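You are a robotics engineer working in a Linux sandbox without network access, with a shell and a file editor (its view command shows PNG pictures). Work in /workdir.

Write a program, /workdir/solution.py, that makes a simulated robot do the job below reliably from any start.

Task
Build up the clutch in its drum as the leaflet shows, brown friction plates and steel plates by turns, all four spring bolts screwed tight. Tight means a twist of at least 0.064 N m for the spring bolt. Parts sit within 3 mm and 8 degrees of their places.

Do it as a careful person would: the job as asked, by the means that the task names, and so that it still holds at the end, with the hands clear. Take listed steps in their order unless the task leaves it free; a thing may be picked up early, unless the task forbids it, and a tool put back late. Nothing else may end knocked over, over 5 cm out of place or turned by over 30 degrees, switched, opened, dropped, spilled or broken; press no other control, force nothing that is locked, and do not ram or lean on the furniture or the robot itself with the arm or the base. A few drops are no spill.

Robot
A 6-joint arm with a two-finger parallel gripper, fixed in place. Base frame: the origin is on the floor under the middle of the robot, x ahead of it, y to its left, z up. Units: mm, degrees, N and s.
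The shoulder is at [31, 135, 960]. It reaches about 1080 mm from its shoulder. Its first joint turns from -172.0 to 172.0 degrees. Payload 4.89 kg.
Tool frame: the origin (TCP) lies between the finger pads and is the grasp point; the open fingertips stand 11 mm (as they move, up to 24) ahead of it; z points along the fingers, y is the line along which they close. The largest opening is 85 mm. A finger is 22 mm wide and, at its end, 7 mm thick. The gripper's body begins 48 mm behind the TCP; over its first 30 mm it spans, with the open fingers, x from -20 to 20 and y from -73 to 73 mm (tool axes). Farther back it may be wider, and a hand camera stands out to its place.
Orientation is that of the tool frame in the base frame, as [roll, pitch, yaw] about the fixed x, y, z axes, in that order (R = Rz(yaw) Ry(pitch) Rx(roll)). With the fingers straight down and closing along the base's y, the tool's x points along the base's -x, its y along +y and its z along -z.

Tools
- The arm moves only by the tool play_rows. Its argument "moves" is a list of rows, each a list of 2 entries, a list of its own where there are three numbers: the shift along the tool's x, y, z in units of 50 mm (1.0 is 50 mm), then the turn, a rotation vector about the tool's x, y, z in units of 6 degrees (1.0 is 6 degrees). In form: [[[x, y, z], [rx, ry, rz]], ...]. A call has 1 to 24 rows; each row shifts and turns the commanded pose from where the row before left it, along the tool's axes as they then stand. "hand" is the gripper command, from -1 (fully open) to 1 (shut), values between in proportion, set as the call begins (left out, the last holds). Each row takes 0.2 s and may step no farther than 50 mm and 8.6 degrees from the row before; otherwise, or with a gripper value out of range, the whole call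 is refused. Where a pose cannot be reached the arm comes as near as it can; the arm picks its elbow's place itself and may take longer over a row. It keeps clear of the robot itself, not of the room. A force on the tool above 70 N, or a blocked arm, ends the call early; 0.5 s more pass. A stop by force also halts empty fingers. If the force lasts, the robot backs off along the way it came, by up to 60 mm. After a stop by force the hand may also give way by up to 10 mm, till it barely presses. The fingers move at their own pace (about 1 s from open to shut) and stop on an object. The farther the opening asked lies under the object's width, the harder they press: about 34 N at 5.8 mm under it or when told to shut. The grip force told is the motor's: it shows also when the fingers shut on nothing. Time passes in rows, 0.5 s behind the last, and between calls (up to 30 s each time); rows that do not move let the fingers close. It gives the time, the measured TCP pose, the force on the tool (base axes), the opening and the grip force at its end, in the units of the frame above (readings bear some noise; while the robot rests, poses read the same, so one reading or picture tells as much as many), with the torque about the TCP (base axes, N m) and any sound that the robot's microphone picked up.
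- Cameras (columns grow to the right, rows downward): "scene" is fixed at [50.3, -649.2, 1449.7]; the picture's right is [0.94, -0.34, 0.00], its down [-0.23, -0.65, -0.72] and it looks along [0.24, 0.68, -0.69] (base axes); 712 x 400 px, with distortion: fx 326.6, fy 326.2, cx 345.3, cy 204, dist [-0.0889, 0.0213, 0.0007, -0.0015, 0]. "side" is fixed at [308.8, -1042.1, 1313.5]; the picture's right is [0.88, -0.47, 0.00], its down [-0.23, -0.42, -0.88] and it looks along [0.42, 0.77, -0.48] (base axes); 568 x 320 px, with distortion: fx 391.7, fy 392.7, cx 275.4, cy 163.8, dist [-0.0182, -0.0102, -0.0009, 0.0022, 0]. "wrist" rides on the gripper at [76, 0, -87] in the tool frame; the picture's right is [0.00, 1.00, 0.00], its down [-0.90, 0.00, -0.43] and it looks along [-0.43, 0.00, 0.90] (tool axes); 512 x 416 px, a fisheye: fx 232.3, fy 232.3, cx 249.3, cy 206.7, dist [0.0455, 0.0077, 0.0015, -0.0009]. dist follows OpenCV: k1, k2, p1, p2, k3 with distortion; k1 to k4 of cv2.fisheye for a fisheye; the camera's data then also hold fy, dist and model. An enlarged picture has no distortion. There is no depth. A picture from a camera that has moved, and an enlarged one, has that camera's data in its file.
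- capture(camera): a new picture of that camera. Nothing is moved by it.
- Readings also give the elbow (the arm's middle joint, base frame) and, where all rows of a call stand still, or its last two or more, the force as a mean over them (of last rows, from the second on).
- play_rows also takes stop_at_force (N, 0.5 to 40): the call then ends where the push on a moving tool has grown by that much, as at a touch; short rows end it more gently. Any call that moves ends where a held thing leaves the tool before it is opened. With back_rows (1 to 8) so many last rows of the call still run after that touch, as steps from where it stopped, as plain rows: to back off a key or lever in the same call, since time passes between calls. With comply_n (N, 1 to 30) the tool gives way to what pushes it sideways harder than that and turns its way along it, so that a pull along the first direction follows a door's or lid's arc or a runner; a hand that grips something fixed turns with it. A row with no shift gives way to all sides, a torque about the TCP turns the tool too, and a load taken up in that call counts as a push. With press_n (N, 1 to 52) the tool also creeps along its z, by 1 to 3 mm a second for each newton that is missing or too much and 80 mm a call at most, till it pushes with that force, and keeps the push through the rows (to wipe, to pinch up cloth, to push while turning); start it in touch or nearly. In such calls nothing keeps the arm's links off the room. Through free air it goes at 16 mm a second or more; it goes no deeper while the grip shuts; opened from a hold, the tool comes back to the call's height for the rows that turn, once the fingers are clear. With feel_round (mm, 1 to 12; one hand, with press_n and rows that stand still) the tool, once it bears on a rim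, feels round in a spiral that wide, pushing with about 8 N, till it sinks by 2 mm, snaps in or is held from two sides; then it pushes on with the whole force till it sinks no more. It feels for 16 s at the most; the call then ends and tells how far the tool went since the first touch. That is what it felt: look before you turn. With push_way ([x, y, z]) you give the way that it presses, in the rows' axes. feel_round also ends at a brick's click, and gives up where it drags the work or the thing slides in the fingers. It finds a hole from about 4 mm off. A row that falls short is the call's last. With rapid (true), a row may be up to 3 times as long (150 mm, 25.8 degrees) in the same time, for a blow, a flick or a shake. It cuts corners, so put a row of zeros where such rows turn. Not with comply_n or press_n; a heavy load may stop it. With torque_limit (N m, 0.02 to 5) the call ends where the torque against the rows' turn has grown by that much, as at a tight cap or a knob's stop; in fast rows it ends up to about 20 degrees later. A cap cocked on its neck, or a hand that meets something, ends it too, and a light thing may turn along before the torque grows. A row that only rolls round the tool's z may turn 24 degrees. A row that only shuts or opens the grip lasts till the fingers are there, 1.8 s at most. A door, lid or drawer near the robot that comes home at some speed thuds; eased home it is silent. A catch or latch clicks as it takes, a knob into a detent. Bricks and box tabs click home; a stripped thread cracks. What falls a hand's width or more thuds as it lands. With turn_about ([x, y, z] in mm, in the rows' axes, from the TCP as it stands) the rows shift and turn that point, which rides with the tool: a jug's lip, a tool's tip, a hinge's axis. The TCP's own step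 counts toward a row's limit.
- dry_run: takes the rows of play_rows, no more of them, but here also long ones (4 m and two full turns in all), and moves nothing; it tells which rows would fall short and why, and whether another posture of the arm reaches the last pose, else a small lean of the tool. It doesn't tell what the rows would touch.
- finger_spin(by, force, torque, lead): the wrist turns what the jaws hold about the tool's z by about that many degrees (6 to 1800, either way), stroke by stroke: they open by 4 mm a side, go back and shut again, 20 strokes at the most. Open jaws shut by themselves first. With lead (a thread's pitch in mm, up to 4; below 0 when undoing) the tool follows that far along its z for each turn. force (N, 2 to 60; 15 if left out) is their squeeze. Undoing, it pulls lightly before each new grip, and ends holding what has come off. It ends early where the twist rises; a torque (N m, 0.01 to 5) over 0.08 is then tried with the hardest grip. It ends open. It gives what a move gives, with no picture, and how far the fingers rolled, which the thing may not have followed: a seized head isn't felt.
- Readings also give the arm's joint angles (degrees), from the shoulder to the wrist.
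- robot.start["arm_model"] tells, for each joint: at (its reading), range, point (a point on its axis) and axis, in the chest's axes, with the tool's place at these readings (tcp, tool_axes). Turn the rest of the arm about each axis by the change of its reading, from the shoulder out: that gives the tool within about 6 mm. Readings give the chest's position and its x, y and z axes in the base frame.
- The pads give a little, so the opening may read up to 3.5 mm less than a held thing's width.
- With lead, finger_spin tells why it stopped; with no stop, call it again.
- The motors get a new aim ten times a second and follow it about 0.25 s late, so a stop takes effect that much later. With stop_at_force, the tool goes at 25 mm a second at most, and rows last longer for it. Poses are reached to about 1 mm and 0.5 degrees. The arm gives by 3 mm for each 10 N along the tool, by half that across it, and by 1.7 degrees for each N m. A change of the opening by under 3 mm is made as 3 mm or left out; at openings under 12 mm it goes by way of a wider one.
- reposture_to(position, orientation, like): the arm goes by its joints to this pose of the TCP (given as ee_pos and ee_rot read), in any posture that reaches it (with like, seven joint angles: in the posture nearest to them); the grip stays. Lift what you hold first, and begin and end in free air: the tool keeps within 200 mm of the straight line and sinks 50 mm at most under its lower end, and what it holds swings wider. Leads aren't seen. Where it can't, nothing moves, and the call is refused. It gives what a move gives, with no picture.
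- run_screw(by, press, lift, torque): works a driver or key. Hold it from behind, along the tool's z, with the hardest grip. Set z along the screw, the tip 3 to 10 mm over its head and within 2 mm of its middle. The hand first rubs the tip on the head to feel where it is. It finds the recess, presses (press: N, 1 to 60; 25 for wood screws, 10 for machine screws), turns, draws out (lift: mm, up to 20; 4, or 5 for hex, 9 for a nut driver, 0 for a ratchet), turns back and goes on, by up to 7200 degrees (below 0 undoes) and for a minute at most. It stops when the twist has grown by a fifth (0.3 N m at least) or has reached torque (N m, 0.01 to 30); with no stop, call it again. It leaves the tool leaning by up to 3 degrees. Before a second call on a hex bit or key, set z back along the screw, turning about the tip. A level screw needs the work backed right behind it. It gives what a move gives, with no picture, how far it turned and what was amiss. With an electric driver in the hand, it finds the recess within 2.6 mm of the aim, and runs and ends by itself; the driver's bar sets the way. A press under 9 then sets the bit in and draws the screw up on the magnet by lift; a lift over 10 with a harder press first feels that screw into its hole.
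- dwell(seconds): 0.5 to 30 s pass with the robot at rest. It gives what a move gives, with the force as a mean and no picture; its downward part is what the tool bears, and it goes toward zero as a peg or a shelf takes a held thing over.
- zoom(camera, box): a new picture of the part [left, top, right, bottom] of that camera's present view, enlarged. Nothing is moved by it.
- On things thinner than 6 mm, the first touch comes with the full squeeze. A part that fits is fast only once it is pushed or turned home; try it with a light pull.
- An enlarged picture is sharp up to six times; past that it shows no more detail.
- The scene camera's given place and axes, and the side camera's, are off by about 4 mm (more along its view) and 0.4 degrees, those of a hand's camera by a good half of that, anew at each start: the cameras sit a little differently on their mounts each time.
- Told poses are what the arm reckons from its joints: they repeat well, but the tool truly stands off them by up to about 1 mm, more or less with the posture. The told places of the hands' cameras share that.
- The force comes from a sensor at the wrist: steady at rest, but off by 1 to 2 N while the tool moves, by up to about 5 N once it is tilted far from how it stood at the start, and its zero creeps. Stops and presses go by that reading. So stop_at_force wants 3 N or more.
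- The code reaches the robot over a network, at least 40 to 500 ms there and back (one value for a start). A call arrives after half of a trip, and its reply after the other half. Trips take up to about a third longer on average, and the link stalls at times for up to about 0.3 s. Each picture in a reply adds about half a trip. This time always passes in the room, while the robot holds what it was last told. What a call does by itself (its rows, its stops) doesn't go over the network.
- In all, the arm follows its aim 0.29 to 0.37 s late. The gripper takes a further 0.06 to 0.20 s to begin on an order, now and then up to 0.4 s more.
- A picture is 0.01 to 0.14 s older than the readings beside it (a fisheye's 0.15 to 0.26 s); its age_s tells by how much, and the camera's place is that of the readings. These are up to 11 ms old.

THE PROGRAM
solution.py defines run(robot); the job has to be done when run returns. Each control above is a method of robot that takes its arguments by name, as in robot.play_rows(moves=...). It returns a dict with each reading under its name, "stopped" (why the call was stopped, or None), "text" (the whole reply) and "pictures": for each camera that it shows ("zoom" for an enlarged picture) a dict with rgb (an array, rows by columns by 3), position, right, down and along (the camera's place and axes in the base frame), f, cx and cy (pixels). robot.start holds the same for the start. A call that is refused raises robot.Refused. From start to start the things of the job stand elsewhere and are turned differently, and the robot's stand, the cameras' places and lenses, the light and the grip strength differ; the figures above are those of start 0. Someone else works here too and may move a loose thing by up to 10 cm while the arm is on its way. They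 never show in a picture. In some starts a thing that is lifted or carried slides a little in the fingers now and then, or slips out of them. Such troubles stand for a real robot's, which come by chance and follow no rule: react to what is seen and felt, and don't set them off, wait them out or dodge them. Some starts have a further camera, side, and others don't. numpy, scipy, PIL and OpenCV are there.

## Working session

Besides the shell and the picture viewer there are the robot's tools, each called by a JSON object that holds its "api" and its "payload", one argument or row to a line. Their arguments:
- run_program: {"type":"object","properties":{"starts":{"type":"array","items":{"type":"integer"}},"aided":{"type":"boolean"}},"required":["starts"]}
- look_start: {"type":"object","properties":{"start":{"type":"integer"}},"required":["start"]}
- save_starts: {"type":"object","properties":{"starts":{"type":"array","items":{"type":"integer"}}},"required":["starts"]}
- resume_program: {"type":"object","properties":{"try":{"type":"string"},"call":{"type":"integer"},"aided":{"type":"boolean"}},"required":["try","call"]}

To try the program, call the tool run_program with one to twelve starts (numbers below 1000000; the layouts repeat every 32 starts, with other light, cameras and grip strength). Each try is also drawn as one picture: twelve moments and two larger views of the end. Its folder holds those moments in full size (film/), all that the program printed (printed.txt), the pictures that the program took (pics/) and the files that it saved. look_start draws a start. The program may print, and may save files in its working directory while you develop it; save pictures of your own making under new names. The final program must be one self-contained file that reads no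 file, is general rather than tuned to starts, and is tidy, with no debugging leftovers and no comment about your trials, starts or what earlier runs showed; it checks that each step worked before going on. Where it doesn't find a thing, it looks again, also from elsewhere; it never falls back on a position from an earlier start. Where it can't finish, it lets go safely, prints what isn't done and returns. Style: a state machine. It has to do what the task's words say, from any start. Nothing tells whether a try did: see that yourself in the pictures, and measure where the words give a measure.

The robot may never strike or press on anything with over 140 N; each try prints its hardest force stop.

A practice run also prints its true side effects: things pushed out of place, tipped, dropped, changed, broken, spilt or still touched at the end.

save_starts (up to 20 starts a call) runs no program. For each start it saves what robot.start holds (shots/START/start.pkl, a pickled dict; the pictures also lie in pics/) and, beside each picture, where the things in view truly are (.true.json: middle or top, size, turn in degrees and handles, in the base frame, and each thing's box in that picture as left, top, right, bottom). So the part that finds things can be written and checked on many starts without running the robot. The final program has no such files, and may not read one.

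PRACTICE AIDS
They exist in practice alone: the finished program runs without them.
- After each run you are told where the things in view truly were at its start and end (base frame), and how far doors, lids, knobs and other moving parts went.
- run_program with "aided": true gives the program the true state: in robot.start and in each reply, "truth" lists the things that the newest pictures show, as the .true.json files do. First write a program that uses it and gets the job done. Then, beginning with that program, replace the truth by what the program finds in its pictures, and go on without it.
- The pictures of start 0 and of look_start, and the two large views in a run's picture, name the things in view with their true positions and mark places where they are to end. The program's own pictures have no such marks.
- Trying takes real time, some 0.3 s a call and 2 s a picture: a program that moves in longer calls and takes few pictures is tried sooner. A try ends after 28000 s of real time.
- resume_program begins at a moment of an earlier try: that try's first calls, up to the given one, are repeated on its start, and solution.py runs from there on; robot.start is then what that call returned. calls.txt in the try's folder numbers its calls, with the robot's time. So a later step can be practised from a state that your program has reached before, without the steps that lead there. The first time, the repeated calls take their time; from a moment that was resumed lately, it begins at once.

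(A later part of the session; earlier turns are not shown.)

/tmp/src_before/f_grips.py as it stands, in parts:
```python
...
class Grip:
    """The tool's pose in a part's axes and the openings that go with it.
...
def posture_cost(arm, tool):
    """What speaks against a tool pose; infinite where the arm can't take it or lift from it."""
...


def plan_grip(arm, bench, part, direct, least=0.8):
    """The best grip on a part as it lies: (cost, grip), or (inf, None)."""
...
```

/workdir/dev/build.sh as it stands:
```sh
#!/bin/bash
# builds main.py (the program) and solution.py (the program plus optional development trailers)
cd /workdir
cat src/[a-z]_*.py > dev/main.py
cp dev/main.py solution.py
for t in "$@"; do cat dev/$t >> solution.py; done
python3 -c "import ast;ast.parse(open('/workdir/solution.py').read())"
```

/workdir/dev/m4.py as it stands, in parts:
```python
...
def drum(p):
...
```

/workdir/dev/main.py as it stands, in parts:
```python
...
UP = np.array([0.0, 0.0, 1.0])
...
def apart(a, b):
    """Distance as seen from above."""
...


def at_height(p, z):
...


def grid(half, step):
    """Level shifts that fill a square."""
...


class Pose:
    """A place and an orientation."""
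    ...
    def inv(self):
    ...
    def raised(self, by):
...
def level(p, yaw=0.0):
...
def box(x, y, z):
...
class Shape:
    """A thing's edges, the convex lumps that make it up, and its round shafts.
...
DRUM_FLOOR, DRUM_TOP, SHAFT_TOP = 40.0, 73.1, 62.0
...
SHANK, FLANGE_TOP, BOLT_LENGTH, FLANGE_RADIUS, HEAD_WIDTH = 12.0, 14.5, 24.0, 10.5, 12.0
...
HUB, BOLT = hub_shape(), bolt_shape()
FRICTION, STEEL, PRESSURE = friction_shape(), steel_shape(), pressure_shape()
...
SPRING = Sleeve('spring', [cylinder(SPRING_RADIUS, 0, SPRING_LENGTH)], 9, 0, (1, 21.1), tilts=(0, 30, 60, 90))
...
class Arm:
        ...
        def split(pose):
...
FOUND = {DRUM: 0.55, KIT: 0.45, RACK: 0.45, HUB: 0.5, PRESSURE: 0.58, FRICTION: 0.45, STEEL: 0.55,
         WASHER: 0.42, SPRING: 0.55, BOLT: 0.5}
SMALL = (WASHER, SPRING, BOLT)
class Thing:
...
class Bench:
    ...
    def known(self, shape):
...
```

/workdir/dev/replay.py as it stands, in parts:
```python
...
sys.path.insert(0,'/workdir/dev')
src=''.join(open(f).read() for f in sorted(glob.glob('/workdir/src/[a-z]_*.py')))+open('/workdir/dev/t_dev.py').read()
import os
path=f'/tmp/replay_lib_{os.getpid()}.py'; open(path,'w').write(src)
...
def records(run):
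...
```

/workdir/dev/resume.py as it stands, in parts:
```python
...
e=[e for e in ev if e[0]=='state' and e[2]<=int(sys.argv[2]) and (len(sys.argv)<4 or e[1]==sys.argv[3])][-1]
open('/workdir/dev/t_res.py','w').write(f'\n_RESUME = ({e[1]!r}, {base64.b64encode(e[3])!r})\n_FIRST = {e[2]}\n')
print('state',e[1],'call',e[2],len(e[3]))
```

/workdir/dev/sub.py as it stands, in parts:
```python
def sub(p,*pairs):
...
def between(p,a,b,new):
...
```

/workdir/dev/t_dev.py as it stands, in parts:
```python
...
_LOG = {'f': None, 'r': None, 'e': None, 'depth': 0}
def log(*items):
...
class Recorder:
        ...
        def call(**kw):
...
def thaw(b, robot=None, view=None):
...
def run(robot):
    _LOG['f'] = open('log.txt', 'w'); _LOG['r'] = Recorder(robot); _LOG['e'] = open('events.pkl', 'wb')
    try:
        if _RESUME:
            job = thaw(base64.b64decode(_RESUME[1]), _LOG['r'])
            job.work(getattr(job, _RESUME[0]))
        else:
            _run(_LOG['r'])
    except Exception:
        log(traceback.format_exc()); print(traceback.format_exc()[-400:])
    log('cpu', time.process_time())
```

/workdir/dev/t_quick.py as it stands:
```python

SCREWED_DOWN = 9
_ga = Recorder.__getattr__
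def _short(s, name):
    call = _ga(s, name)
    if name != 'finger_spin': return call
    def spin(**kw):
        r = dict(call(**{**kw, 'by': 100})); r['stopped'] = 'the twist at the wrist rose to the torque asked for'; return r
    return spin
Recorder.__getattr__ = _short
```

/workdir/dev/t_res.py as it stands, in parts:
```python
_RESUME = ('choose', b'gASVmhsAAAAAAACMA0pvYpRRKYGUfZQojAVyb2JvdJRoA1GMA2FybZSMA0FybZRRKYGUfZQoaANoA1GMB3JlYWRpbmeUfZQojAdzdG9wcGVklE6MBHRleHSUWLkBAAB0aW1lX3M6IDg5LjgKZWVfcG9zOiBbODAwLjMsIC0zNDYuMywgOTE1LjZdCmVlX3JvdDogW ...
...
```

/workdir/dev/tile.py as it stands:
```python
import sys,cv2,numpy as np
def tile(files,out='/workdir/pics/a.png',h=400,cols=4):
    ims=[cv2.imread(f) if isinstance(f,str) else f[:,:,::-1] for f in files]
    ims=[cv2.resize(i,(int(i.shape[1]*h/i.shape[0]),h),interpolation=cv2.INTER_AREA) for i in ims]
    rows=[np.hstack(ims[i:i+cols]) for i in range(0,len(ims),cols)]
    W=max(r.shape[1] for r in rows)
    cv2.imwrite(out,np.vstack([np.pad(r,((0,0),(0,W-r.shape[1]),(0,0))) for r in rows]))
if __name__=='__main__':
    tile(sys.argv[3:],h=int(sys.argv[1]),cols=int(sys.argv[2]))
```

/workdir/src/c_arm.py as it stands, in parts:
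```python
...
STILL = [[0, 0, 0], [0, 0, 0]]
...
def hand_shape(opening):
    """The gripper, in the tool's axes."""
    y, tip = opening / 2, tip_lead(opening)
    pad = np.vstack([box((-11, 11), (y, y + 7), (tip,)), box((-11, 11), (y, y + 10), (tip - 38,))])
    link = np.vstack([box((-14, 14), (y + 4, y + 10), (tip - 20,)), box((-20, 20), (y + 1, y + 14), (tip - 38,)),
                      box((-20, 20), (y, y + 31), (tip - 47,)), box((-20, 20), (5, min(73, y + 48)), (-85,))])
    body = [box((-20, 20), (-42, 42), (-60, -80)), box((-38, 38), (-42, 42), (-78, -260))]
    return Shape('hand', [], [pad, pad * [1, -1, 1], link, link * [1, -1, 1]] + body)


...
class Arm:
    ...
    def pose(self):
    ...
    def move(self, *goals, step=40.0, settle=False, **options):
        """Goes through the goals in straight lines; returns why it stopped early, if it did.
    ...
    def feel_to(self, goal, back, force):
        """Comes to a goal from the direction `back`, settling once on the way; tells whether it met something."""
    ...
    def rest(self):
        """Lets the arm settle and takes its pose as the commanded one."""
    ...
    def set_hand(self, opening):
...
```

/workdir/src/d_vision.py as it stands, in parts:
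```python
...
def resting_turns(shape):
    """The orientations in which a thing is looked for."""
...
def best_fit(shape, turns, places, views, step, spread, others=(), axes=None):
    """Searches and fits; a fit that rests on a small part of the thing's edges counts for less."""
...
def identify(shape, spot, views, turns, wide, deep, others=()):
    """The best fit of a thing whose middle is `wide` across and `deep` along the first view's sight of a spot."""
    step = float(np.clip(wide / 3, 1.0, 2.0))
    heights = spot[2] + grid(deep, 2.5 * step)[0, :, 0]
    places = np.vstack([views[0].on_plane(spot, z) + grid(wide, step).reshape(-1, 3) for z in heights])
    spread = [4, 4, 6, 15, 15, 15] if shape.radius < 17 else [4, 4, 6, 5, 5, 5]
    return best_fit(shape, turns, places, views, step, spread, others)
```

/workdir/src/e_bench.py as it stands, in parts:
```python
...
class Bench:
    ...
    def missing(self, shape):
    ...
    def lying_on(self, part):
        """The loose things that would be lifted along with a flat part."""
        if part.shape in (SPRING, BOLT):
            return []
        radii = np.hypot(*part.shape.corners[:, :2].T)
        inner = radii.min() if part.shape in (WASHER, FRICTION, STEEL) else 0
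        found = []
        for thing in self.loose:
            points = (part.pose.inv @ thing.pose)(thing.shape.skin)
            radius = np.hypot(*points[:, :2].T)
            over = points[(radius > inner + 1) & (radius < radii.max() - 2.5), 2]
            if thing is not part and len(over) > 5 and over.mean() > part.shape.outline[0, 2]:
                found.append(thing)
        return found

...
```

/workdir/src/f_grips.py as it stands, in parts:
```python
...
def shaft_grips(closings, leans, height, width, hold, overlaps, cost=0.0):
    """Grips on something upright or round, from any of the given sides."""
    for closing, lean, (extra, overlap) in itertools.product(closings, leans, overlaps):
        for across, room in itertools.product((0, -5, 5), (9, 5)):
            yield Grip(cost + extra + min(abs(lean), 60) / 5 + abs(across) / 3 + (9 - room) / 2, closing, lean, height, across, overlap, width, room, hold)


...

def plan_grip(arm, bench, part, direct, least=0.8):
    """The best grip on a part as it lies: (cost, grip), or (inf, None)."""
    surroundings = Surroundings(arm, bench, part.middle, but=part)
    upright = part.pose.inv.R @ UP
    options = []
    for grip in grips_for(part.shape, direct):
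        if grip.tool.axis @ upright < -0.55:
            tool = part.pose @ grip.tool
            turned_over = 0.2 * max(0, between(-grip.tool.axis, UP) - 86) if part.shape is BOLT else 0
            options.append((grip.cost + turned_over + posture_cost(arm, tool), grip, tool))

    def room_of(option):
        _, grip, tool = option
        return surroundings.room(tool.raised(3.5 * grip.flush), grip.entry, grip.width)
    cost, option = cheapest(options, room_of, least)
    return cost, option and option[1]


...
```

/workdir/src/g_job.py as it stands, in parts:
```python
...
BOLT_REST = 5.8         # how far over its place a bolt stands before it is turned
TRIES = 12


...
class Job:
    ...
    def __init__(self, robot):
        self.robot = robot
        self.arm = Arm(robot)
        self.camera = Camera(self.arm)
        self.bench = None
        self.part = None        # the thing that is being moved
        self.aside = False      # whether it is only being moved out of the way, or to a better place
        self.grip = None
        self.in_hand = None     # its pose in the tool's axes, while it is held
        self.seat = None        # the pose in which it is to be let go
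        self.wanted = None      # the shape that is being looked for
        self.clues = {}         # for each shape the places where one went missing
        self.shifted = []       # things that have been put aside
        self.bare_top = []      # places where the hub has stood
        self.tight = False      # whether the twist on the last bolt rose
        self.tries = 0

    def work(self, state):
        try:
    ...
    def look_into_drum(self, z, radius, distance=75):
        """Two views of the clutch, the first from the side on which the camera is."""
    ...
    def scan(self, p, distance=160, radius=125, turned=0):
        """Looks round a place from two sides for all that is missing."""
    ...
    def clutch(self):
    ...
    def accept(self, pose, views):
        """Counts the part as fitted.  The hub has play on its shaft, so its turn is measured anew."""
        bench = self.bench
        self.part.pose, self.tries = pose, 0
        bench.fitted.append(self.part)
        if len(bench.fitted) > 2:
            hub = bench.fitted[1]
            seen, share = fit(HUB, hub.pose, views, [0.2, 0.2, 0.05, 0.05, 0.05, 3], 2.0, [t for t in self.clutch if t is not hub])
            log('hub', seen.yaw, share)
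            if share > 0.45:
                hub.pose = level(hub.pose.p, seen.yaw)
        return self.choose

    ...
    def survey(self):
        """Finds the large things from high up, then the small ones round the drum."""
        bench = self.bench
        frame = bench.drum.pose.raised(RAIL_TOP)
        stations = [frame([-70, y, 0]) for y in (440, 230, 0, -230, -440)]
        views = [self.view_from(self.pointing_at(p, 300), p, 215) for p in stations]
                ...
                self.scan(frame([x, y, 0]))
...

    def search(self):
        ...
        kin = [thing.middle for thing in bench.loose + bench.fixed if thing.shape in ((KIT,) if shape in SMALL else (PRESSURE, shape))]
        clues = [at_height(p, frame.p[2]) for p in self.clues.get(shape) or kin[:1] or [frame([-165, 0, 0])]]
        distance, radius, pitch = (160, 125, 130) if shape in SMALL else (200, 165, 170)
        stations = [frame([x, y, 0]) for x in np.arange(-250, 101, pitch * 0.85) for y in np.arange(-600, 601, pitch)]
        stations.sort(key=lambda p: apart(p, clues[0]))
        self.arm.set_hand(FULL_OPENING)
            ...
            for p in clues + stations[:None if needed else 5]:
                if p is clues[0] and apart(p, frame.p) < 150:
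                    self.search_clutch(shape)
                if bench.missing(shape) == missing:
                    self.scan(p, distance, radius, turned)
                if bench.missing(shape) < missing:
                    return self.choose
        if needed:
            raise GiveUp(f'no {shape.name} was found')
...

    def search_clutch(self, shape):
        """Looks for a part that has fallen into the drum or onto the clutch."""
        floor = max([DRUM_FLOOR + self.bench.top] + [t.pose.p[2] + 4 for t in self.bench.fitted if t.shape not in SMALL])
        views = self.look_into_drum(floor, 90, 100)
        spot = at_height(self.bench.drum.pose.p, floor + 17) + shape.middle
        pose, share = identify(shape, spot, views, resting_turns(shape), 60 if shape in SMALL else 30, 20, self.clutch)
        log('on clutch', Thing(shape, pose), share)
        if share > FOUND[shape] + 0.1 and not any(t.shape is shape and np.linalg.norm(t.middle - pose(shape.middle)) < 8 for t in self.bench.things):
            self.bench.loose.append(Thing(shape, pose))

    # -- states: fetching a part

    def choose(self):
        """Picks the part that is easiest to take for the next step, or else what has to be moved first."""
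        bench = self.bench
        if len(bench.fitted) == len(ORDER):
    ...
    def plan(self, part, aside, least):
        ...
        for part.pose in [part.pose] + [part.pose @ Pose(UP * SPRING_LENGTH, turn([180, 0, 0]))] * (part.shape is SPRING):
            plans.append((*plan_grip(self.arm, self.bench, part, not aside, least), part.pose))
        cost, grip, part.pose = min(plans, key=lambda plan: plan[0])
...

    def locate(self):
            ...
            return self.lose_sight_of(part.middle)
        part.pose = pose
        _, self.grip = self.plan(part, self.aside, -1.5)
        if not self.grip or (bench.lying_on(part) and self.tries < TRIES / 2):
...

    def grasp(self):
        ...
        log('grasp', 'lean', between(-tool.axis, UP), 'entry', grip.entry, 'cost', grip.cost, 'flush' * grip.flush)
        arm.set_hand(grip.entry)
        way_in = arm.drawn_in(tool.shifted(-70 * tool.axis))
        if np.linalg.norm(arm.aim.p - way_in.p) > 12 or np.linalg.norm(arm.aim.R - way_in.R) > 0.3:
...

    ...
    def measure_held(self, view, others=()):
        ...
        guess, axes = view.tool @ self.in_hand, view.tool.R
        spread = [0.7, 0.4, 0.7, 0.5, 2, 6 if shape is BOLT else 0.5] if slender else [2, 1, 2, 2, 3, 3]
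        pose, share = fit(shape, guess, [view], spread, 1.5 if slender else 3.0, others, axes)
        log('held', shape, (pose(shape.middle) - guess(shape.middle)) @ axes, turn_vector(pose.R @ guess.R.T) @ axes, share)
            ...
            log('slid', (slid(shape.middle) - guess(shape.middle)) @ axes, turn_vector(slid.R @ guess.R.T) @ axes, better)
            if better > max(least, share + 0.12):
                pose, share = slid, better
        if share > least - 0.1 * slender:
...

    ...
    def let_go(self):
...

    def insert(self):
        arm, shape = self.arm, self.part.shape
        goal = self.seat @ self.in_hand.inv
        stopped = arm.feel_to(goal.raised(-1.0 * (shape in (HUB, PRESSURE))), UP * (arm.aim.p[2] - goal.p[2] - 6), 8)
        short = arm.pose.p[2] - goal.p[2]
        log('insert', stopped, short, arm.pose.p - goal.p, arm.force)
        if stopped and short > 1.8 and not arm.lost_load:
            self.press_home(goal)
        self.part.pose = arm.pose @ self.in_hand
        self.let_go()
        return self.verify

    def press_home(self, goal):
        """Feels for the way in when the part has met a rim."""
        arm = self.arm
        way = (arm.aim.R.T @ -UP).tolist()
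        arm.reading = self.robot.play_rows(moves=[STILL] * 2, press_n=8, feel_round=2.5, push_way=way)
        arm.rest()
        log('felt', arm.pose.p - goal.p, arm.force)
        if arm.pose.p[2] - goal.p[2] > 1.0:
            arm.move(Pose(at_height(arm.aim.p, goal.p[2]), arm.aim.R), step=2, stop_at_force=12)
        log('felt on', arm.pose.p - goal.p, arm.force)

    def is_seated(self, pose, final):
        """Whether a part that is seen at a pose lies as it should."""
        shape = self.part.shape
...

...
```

View /workdir/pics/a.png

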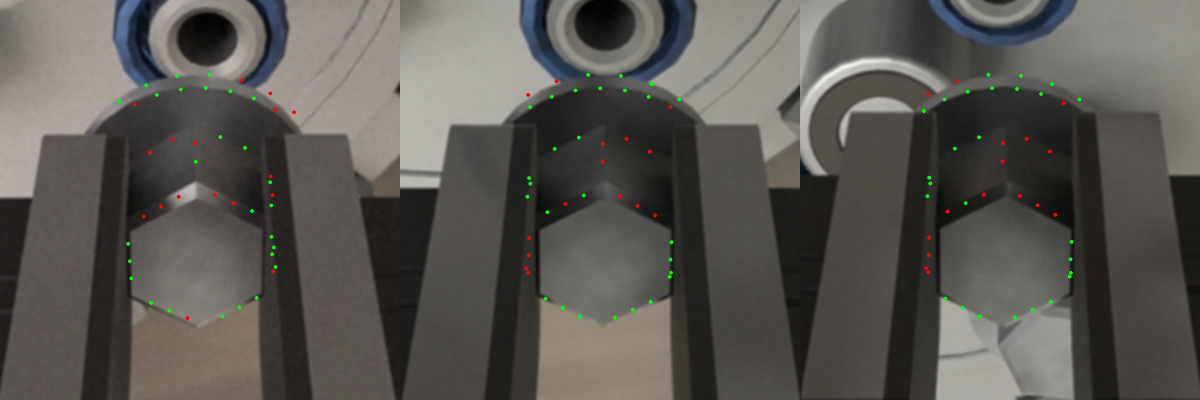

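```bash
cd /workdir; cat > /tmp/ed.py <<'EOF'
import sys; sys.path.insert(0,'/workdir/dev')
from sub import *
sub('c_arm.py', """    pad = np.vstack([box((-11, 11), (y, y + 7), (tip,)), box((-11, 11), (y, y + 10), (tip - 38,))])
    link = np.vstack([box((-14, 14), (y + 4, y + 10), (tip - 20,)), box((-20, 20), (y + 1, y + 14), (tip - 38,)),
                      box((-20, 20), (y, y + 31), (tip - 47,)), box((-20, 20), (5, min(73, y + 48)), (-85,))])
    body = [box((-20, 20), (-42, 42), (-60, -80)), box((-38, 38), (-42, 42), (-78, -260))]
    return Shape('hand', [], [pad, pad * [1, -1, 1], link, link * [1, -1, 1]] + body)
""", """    pad = box((-11, 11), (y, y + 7), (tip, tip - 38))
    back = np.vstack([box((-9, 9), (y + 5, y + 7), (tip - 3.5,)), box((-9, 9), (y + 5, y + 13), (tip - 7, tip - 38))])
    link = np.vstack([box((-14, 14), (y + 4, y + 10), (tip - 20,)), box((-20, 20), (y + 1, y + 14), (tip - 38,)),
                      box((-20, 20), (y, y + 31), (tip - 47,)), box((-20, 20), (5, min(73, y + 48)), (-85,))])
    body = [box((-20, 20), (-42, 42), (-60, -80)), box((-38, 38), (-42, 42), (-78, -260))]
    return Shape('hand', [], [lump * [1, side, 1] for lump in (pad, back, link) for side in (-1, 1)] + body)
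""")
sub('d_vision.py', "    step = float(np.clip(wide / 3, 1.0, 2.0))\n", "    step = float(np.clip(wide / 3, 1.0, 2.0 if wide < 25 else 3.0))\n")
sub('e_bench.py', """(radius < radii.max() - 2.5), 2]
            if thing is not part and len(over) > 5 and over.mean() > part.shape.outline[0, 2]:""", """(radius < radii.max() + 2), 2]
            if thing is not part and len(over) > 5 and over.mean() > part.shape.outline[0, 2] - 0.5:""")
sub('f_grips.py', """def plan_grip(arm, bench, part, direct, least=0.8):
    \"\"\"The best grip on a part as it lies: (cost, grip), or (inf, None).\"\"\"""", """def plan_grip(arm, bench, part, direct, least, tried):
    \"\"\"The best grip on a part as it lies, unlike the tool poses that were tried before: (cost, grip), or (inf, None).\"\"\"""",
"""            options.append((grip.cost + turned_over + posture_cost(arm, tool), grip, tool))""",
"""            repeats = sum(apart(tool.p, old.p) < 25 and abs(tool.R[:, 1] @ old.R[:, 1]) > 0.93 for old in tried)
            options.append((grip.cost + turned_over + 5 * repeats + posture_cost(arm, tool), grip, tool))""",
"""            yield Grip(cost + extra + min(abs(lean), 60) / 5 + abs(across) / 3 + (9 - room) / 2, closing, lean, height, across, overlap, width, room, hold)
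""", """            awkward = min(abs(lean), 60) / 5 + 4 * (lean < -30) + abs(across) / 3 + (9 - room) / 2
            yield Grip(cost + extra + awkward, closing, lean, height, across, overlap, width, room, hold)
""")
sub('g_job.py', "plan_grip(self.arm, self.bench, part, not aside, least)", "plan_grip(self.arm, self.bench, part, not aside, least, self.tried)",
"        self.tries = 0\n\n    def work", "        self.tried = []         # tool poses of the grips that were tried in this step\n        self.tries = 0\n\n    def work",
"        self.part.pose, self.tries = pose, 0\n", "        self.part.pose, self.tries, self.tried = pose, 0, []\n",
"""                if p is clues[0] and apart(p, frame.p) < 150:
                    self.search_clutch(shape)
                if bench.missing(shape) == missing:
                    self.scan(p, distance, radius, turned)
""", """                self.scan(p, distance, radius, turned)
                if bench.missing(shape) == missing and p is clues[-1] and shape in self.clues:
                    self.search_clutch(shape)
""",
"""        part.pose = pose
        _, self.grip""", """        upright = shape is BOLT and pose.tilt < 8
        part.pose = level(pose(UP * FLANGE_TOP) - UP * FLANGE_TOP, pose.yaw) if upright else pose
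        _, self.grip""",
"""        arm.set_hand(grip.entry)
        way_in =""", """        self.tried.append(tool)
        arm.set_hand(grip.entry)
        way_in =""",
"""        spread = [0.7, 0.4, 0.7, 0.5, 2, 6 if shape is BOLT else 0.5] if slender else [2, 1, 2, 2, 3, 3]
""", """        spread = {SPRING: [0.7, 0.4, 0.7, 0.5, 2, 0.5], BOLT: [0.7, 0.4, 0.7, 0.2, 0.2 if self.part.pose.tilt < 1 else 2, 4]}.get(shape, [2, 1, 2, 2, 3, 3])
""",
"            if better > max(least, share + 0.12):\n", "            if better > (0.85 if shape is SPRING else max(least, share + 0.12)):\n")
between('g_job.py', "    def insert(self):", "    def is_seated(", '''    def insert(self):
        """Lowers the part, feeling for the way in if it meets a rim; lets go only once it has entered."""
        arm, shape = self.arm, self.part.shape
        goal, over = self.seat @ self.in_hand.inv, arm.aim

        def short():
            return arm.pose.p[2] - goal.p[2]
        stopped = arm.feel_to(goal.raised(-1.0 * (shape in (HUB, PRESSURE))), UP * (over.p[2] - goal.p[2] - 6), 8)
        log('insert', stopped, short(), arm.pose.p - goal.p, arm.force)
        on_rim = short()
        if on_rim > 1.8 and not arm.lost_load:
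            arm.reading = self.robot.play_rows(moves=[STILL] * 2, press_n=8, feel_round=2.5, push_way=(arm.aim.R.T @ -UP).tolist())
            arm.rest()
            log('felt', arm.pose.p - goal.p, arm.force)
            if 1.0 < short() < on_rim - 2:
                arm.move(Pose(at_height(arm.aim.p, goal.p[2]), arm.aim.R), step=2, stop_at_force=10)
                log('felt on', arm.pose.p - goal.p, arm.force)
            if short() > (2.5 if shape in (BOLT, FRICTION, STEEL) else 12) and self.tries < TRIES / 2:
                self.tries += 1
                arm.move(Pose(at_height(arm.aim.p, over.p[2]), arm.aim.R), step=10)
                return self.carry
        self.let_go()
        return self.verify

''')
EOF
python3 /tmp/ed.py; python3 dev/resume.py 016_start37 485 verify; sed -i "s/^            job.work(getattr(job, _RESUME\[0\]))/            job.__dict__.setdefault('tried', [])\n&/" dev/t_dev.py; dev/build.sh t_dev.py t_quick.py t_res.py
```

```text
state verify call 480 7711
```

```bash
cd /workdir; cat > dev/resume.py <<'EOF'
"""resume.py run:call[:state] ...: writes dev/t_res.py, which restores the job at the last state begun by that call"""
import sys,pickle,base64
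out=[]
for arg in sys.argv[1:]:
    run,call,*name=arg.split(':')
    def load(p):
        f=open(p,'rb'); ev=[]
        while True:
            try: ev.append(pickle.load(f))
            except (EOFError,pickle.UnpicklingError): return ev
    e=[e for e in load(f'/workdir/runs/{run}/events.pkl') if e[0]=='state' and e[2]<=int(call) and (not name or e[1]==name[0])][-1]
    rec=load(f'/workdir/runs/{run}/record.pkl'); r=[x[2] for x in rec[1:e[2]+1] if isinstance(x[2],dict) and 'time_s' in x[2]][-1]
    out.append((r['time_s'],e[1],base64.b64encode(e[3])))
    print(run,'state',e[1],'call',e[2],'time',r['time_s'])
open('/workdir/dev/t_res.py','w').write(f'\n_RESUME = {out!r}\n')
EOF
python3 - <<'EOF'
p='/workdir/dev/t_dev.py'; s=open(p).read()
s=s.replace("""            job = thaw(base64.b64decode(_RESUME[1]), _LOG['r'])
""","""            _, state, frozen = min(_RESUME, key=lambda r: abs(r[0] - robot.start.get('time_s', 0)))
            job = thaw(base64.b64decode(frozen), _LOG['r'])
""").replace("getattr(job, _RESUME[0])","getattr(job, state)").replace("log(traceback.format_exc()); print(traceback.format_exc()[-400:])","log(traceback.format_exc()[-700:]); print(traceback.format_exc()[-150:])")
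open(p,'w').write(s)
EOF
python3 dev/resume.py 016_start37:485:verify 016_start32:367:verify 016_start70:503:verify;  dev/build.sh t_dev.py t_quick.py t_res.py
```

```text
016_start37 state verify call 480 time 1009.8
016_start32 state verify call 362 time 951.2
016_start70 state verify call 498 time 990.7
```

{"api": "resume_program", "payload": {
  "try": "016_start37",
  "call": 480
}}

```text
start 37: the program ran to its end; ended at 2145 s after 451 calls; force stops 6, the hardest at 115 N; side effects: none; picture: runs/018_start37/film.png
truly, at the start (base frame, mm): bronze thrust washer middle [710.0, -186.0, 758.0], turned -90.0 degrees; clutch hub middle [752.0, -82.0, 765.0], turned -93.0 degrees; brown friction plate middle [764.0, 239.0, 759.0], turned -95.0 degrees; steel plate middle [968.0, -468.0, 758.0], turned -102.0 degrees; brown friction plate middle [750.0, 90.0, 759.0], turned -85.0 degrees; steel plate middle [918.0, -610.0, 758.0], turned -88.0 degrees; brown friction plate middle [923.0, 225.0, 759.0], turned -75.0 degrees; steel plate middle [767.0, -557.0, 758.0], turned -74.0 degrees; brown friction plate middle [910.0, 75.0, 759.0], turned -65.0 degrees; pressure plate middle [779.0, -507.0, 769.0], turned -12.0 degrees; blue clutch spring middle [800.0, -186.0, 760.0], turned -90.0 degrees; blue clutch spring middle [831.0, -240.0, 760.0], turned 128.0 degrees; blue clutch spring middle [861.0, -294.0, 751.0], turned -71.0 degrees; blue clutch spring middle [755.0, -276.0, 760.0], turned -90.0 degrees; spring bolt middle [755.0, -186.0, 765.0], turned -90.0 degrees; spring bolt middle [755.0, -231.0, 765.0], turned -90.0 degrees
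truly, at the end (base frame, mm): bronze thrust washer middle [919.0, -165.0, 781.0], turned -32.0 degrees; clutch hub middle [920.0, -165.0, 807.0], turned -90.0 degrees; brown friction plate middle [920.0, -165.0, 788.0], turned -120.0 degrees; steel plate middle [920.0, -165.0, 790.0], turned -90.0 degrees; brown friction plate middle [920.0, -165.0, 804.0], turned -90.0 degrees; steel plate middle [920.0, -165.0, 796.0], turned -60.0 degrees; brown friction plate middle [920.0, -165.0, 793.0], turned -90.0 degrees; steel plate middle [920.0, -165.0, 801.0], turned -60.0 degrees; brown friction plate middle [920.0, -165.0, 799.0], turned -90.0 degrees; pressure plate middle [920.0, -165.0, 816.0], turned 0.0 degrees; blue clutch spring middle [901.0, -148.0, 821.0], turned -98.0 degrees; blue clutch spring middle [939.0, -184.0, 821.0], turned 95.0 degrees; blue clutch spring middle [901.0, -184.0, 821.0], turned -15.0 degrees; blue clutch spring middle [938.0, -146.0, 821.0], turned -32.0 degrees; spring bolt middle [920.0, -185.0, 823.0], turned -111.0 degrees; spring bolt middle [902.0, -147.0, 839.0], turned 147.0 degrees
Not finished: the way is blocked. Still to be fitted: bolt.
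```

{"api": "resume_program", "payload": {
  "try": "016_start70",
  "call": 498
}}

```text
start 70: the program ran to its end; ended at 1380 s after 172 calls; force stops 5, the hardest at 78 N; side effects: none; picture: runs/019_start70/film.png
truly, at the start (base frame, mm): bronze thrust washer middle [560.0, -236.0, 758.0], turned -90.0 degrees; clutch hub middle [599.0, -141.0, 765.0], turned -89.0 degrees; brown friction plate middle [662.0, 171.0, 759.0], turned -92.0 degrees; steel plate middle [794.0, -456.0, 758.0], turned -81.0 degrees; brown friction plate middle [656.0, 21.0, 759.0], turned -82.0 degrees; steel plate middle [799.0, -606.0, 758.0], turned -67.0 degrees; brown friction plate middle [822.0, 164.0, 759.0], turned -72.0 degrees; steel plate middle [639.0, -611.0, 758.0], turned -53.0 degrees; brown friction plate middle [816.0, 15.0, 759.0], turned -62.0 degrees; pressure plate middle [713.0, -543.0, 769.0], turned 17.0 degrees; blue clutch spring middle [679.0, -249.0, 755.0], turned 75.0 degrees; blue clutch spring middle [650.0, -281.0, 760.0], turned -90.0 degrees; blue clutch spring middle [650.0, -326.0, 760.0], turned -90.0 degrees; blue clutch spring middle [605.0, -326.0, 760.0], turned -90.0 degrees; spring bolt middle [605.0, -236.0, 765.0], turned -90.0 degrees; spring bolt middle [605.0, -281.0, 765.0], turned -90.0 degrees
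truly, at the end (base frame, mm): bronze thrust washer middle [771.0, -215.0, 781.0], turned -123.0 degrees; clutch hub middle [770.0, -215.0, 807.0], turned -90.0 degrees; brown friction plate middle [770.0, -215.0, 799.0], turned -120.0 degrees; steel plate middle [771.0, -215.0, 790.0], turned -90.0 degrees; brown friction plate middle [770.0, -215.0, 804.0], turned -90.0 degrees; steel plate middle [770.0, -215.0, 801.0], turned -60.0 degrees; brown friction plate middle [770.0, -215.0, 793.0], turned -90.0 degrees; steel plate middle [771.0, -215.0, 796.0], turned -60.0 degrees; brown friction plate middle [770.0, -215.0, 788.0], turned -60.0 degrees; pressure plate middle [771.0, -215.0, 816.0], turned 0.0 degrees; blue clutch spring middle [790.0, -198.0, 821.0], turned 148.0 degrees; blue clutch spring middle [752.0, -233.0, 821.0], turned -28.0 degrees; blue clutch spring middle [752.0, -196.0, 821.0], turned -93.0 degrees; blue clutch spring middle [788.0, -233.0, 821.0], turned -74.0 degrees; spring bolt middle [760.0, -160.0, 816.0], turned -169.0 degrees; spring bolt middle [752.0, -233.0, 839.0], turned -163.0 degrees
Not finished: the way is blocked. Still to be fitted: bolt.
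```

```bash
cd /workdir; cat > /tmp/w.py <<'EOF'
import sys; sys.path.insert(0,'/workdir/dev')
from replay import *
for run in ('018_start37','019_start70'):
    rec=records(run); print(run)
    for i,(n,k,r) in enumerate(rec[1:],1):
        if isinstance(r,dict) and r.get('stopped') and 'stop_at_force' not in k:
            p=[x[2] for x in rec[1:i] if 'ee_pos' in x[2]][-1]
            print(i,p['ee_pos'],'->',r['ee_pos'],r['ee_rot'],r['joint angles'],r['stopped'][:130])
EOF
python3 /tmp/w.py; grep -v "identify" runs/018_start37/log.txt | grep -v STOPPED | cut -c1-120 | head -12;  grep -v "identify" runs/019_start70/log.txt | grep -v STOPPED| cut -c1-120 | head -12
```

```text
018_start37
161 [871.8, 398.5, 910.3] -> [887.5, 392.8, 941.4] [171.8, 6.7, 177.9] [15.5, 61.4, 0.0, 28.3, 98.6, 84.2, 17.5] stopped in row 17: the force on the tool passed its limit at 70 N (the readings are from after the stop); the commanded pose is no
177 [786.4, 391.9, 912.4] -> [789.8, 392.1, 923.6] [171.6, -2.5, -159.7] [16.5, 52.1, 0.0, 45.6, 94.7, 81.8, -3.8] stopped in row 12: the force on the tool passed its limit at 71 N (the readings are from after the stop); the commanded pose is no
430 [674.1, 394.9, 916.4] -> [676.8, 391.1, 919.2] [173.5, -4.5, 174.0] [19.1, 36.2, 0.0, 75.0, 109.9, 82.2, 25.3] stopped in row 8: the force on the tool passed its limit at 72 N (the readings are from after the stop); the commanded pose is now
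442 [783.8, 397.9, 921.5] -> [791.2, 402.1, 919.9] [-177.4, 4.1, -83.7] [18.5, 49.5, 0.0, 52.4, 105.3, 86.5, -77.6] stopped in row 4: the force on the tool passed its limit at 88 N (the readings are from after the stop); the commanded pose is now
446 [881.7, 399.0, 916.9] -> [885.6, 396.4, 918.1] [179.7, 6.6, -140.0] [16.4, 66.0, 0.0, 21.8, 93.6, 87.1, -23.4] stopped in row 11: the force on the tool passed its limit at 70 N (the readings are from after the stop); the commanded pose is no
448 [885.6, 395.8, 918.5] -> [886.2, 396.1, 928.4] [171.1, 1.8, 146.0] [16.0, 63.1, 0.0, 26.7, 97.8, 85.7, 50.2] stopped in row 14: the force on the tool passed its limit at 115 N (the readings are from after the stop); the commanded pose is n
019_start70
147 [744.7, 341.4, 914.4] -> [748.7, 344.7, 926.4] [172.1, -1.0, -149.8] [14.1, 42.5, 0.0, 62.5, 101.8, 82.7, -16.2] stopped in row 14: the force on the tool passed its limit at 70 N (the readings are from after the stop); the commanded pose is no
151 [742.2, 348.3, 916.3] -> [817.0, 351.6, 921.8] [-176.2, 3.4, -82.0] [14.8, 49.1, 0.0, 53.1, 106.4, 87.1, -83.0] stopped in row 6: the force on the tool passed its limit at 70 N (the readings are from after the stop); the commanded pose is now
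155 [848.9, 349.8, 919.1] -> [853.9, 341.9, 939.1] [178.5, 4.5, -147.0] [13.5, 54.4, 0.0, 40.5, 98.7, 87.1, -19.4] stopped in row 12: the force on the tool passed its limit at 78 N (the readings are from after the stop); the commanded pose is no
167 [628.2, 348.5, 914.5] -> [610.6, 344.2, 914.1] [175.2, 5.3, -152.0] [17.9, 24.2, 0.0, 96.6, 125.2, 84.4, -10.1] stopped in row 14: the force on the tool passed its limit at 76 N (the readings are from after the stop); the commanded pose is no
169 [610.4, 342.1, 914.8] -> [620.4, 342.8, 915.7] [171.7, 1.3, 160.1] [17.5, 24.5, 0.0, 96.5, 127.1, 84.2, 37.6] stopped in row 10: the force on the tool passed its limit at 70 N (the readings are from after the stop); the commanded pose is no
#5 t1018 verify bolt [0.8 -3.8 -6.2] 3.65 -8.54 0.31
#5 t1018 verify wide [-8.0 -10.1 13.8] 4.30 34.20 0.25
#15 t1039 on clutch <bolt [900.5 -147.1 838.6] y26 t2.9> 0.79
#199 t1519 on clutch <bolt [937.5 -184.4 824.9] y-4 t11.9> 0.45
#267 t1686 choose <bolt [551.0 -372.0 756.3] y140 t59.1> False 14.56
#272 t1698 locate <bolt [550.9 -372.4 754.3] y152 t62.2> [-0.1 -0.4 -2.1] 0.09
#272 t1698 again <bolt [548.8 -369.3 757.7] y-50 t112.0> 0.14
#286 t1729 on clutch <bolt [900.7 -147.1 838.5] y25 t2.8> 0.76
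#449 t2142 GiveUp: the way is blocked
#451 t2145 cpu 49.54
#5 t998 verify bolt [-0.5 1.9 -6.4] 11.14 -63.54 0.32
#5 t998 verify wide [2.1 -0.7 0.9] 63.69 114.29 0.22
#15 t1018 on clutch <bolt [790.5 -197.2 819.9] y32 t6.0> 0.56
#170 t1372 GiveUp: the way is blocked
#172 t1380 cpu 22.35
```

```bash
cd /workdir; cat > /tmp/ed.py <<'EOF'
import sys; sys.path.insert(0,'/workdir/dev')
from sub import *
sub('g_job.py', """        distance, radius, pitch = (160, 125, 130) if shape in SMALL else (200, 165, 170)
        stations = [frame([x, y, 0]) for x in np.arange(-250, 101, pitch * 0.85) for y in np.arange(-600, 601, pitch)]
""", """        distance, radius, rows, columns = (160, 125, 3, 8) if shape in SMALL else (200, 165, 2, 6)
        stations = [frame([x, y, 0]) for x in np.linspace(-200, 30, rows) for y in np.linspace(-REACH_ALONG, REACH_ALONG, columns)]
""", """        clues = [at_height(p, frame.p[2]) for p in self.clues.get(shape) or kin[:1] or [frame([-165, 0, 0])]]
""", """        clues = [frame(np.clip(frame.inv(p), [-400, -REACH_ALONG, 0], [60, REACH_ALONG, 0]))
                 for p in self.clues.get(shape) or kin[:1] or [frame([-165, 0, 0])]]
""", "for y in (440, 230, 0, -230, -440)]", "for y in (REACH_ALONG, 230, 0, -230, -REACH_ALONG)]",
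"TRIES = 12\n", "REACH_ALONG = 440       # how far to either side of the drum the hand goes to look\nTRIES = 12\n")
between('g_job.py', "    def search_clutch(", "    # -- states: fetching", '''    def search_clutch(self, shape):
        """Looks for a part that has fallen into the drum or onto the clutch."""
        bench = self.bench
        floor = max([bench.top + DRUM_FLOOR] + [thing.pose.p[2] + 4 for thing in bench.fitted if thing.shape not in SMALL])
        views = self.look_into_drum(floor, 90, 100)
        places = np.vstack([at_height(bench.drum.pose.p, floor + rise) + shape.middle + grid(63 if shape in SMALL else 30, 3).reshape(-1, 3)
                            for rise in range(-3, 40, 7)])
        for thing in bench.known(shape) * (shape in SMALL):
            places = places[np.linalg.norm(places - thing.middle, axis=1) > 16]
        pose, share = best_fit(shape, resting_turns(shape), places, views, 3.0, [4, 4, 6, 15, 15, 15], self.clutch)
        log('on clutch', Thing(shape, pose), share)
        if share > FOUND[shape] + 0.1 and pose(shape.middle)[2] > floor:
            bench.loose.append(Thing(shape, pose))

''')
sub('d_vision.py', "    step = float(np.clip(wide / 3, 1.0, 2.0 if wide < 25 else 3.0))\n", "    step = float(np.clip(wide / 3, 1.0, 2.0))\n")
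EOF
python3 /tmp/ed.py; dev/build.sh t_dev.py t_quick.py
```

```text
(no output)
```

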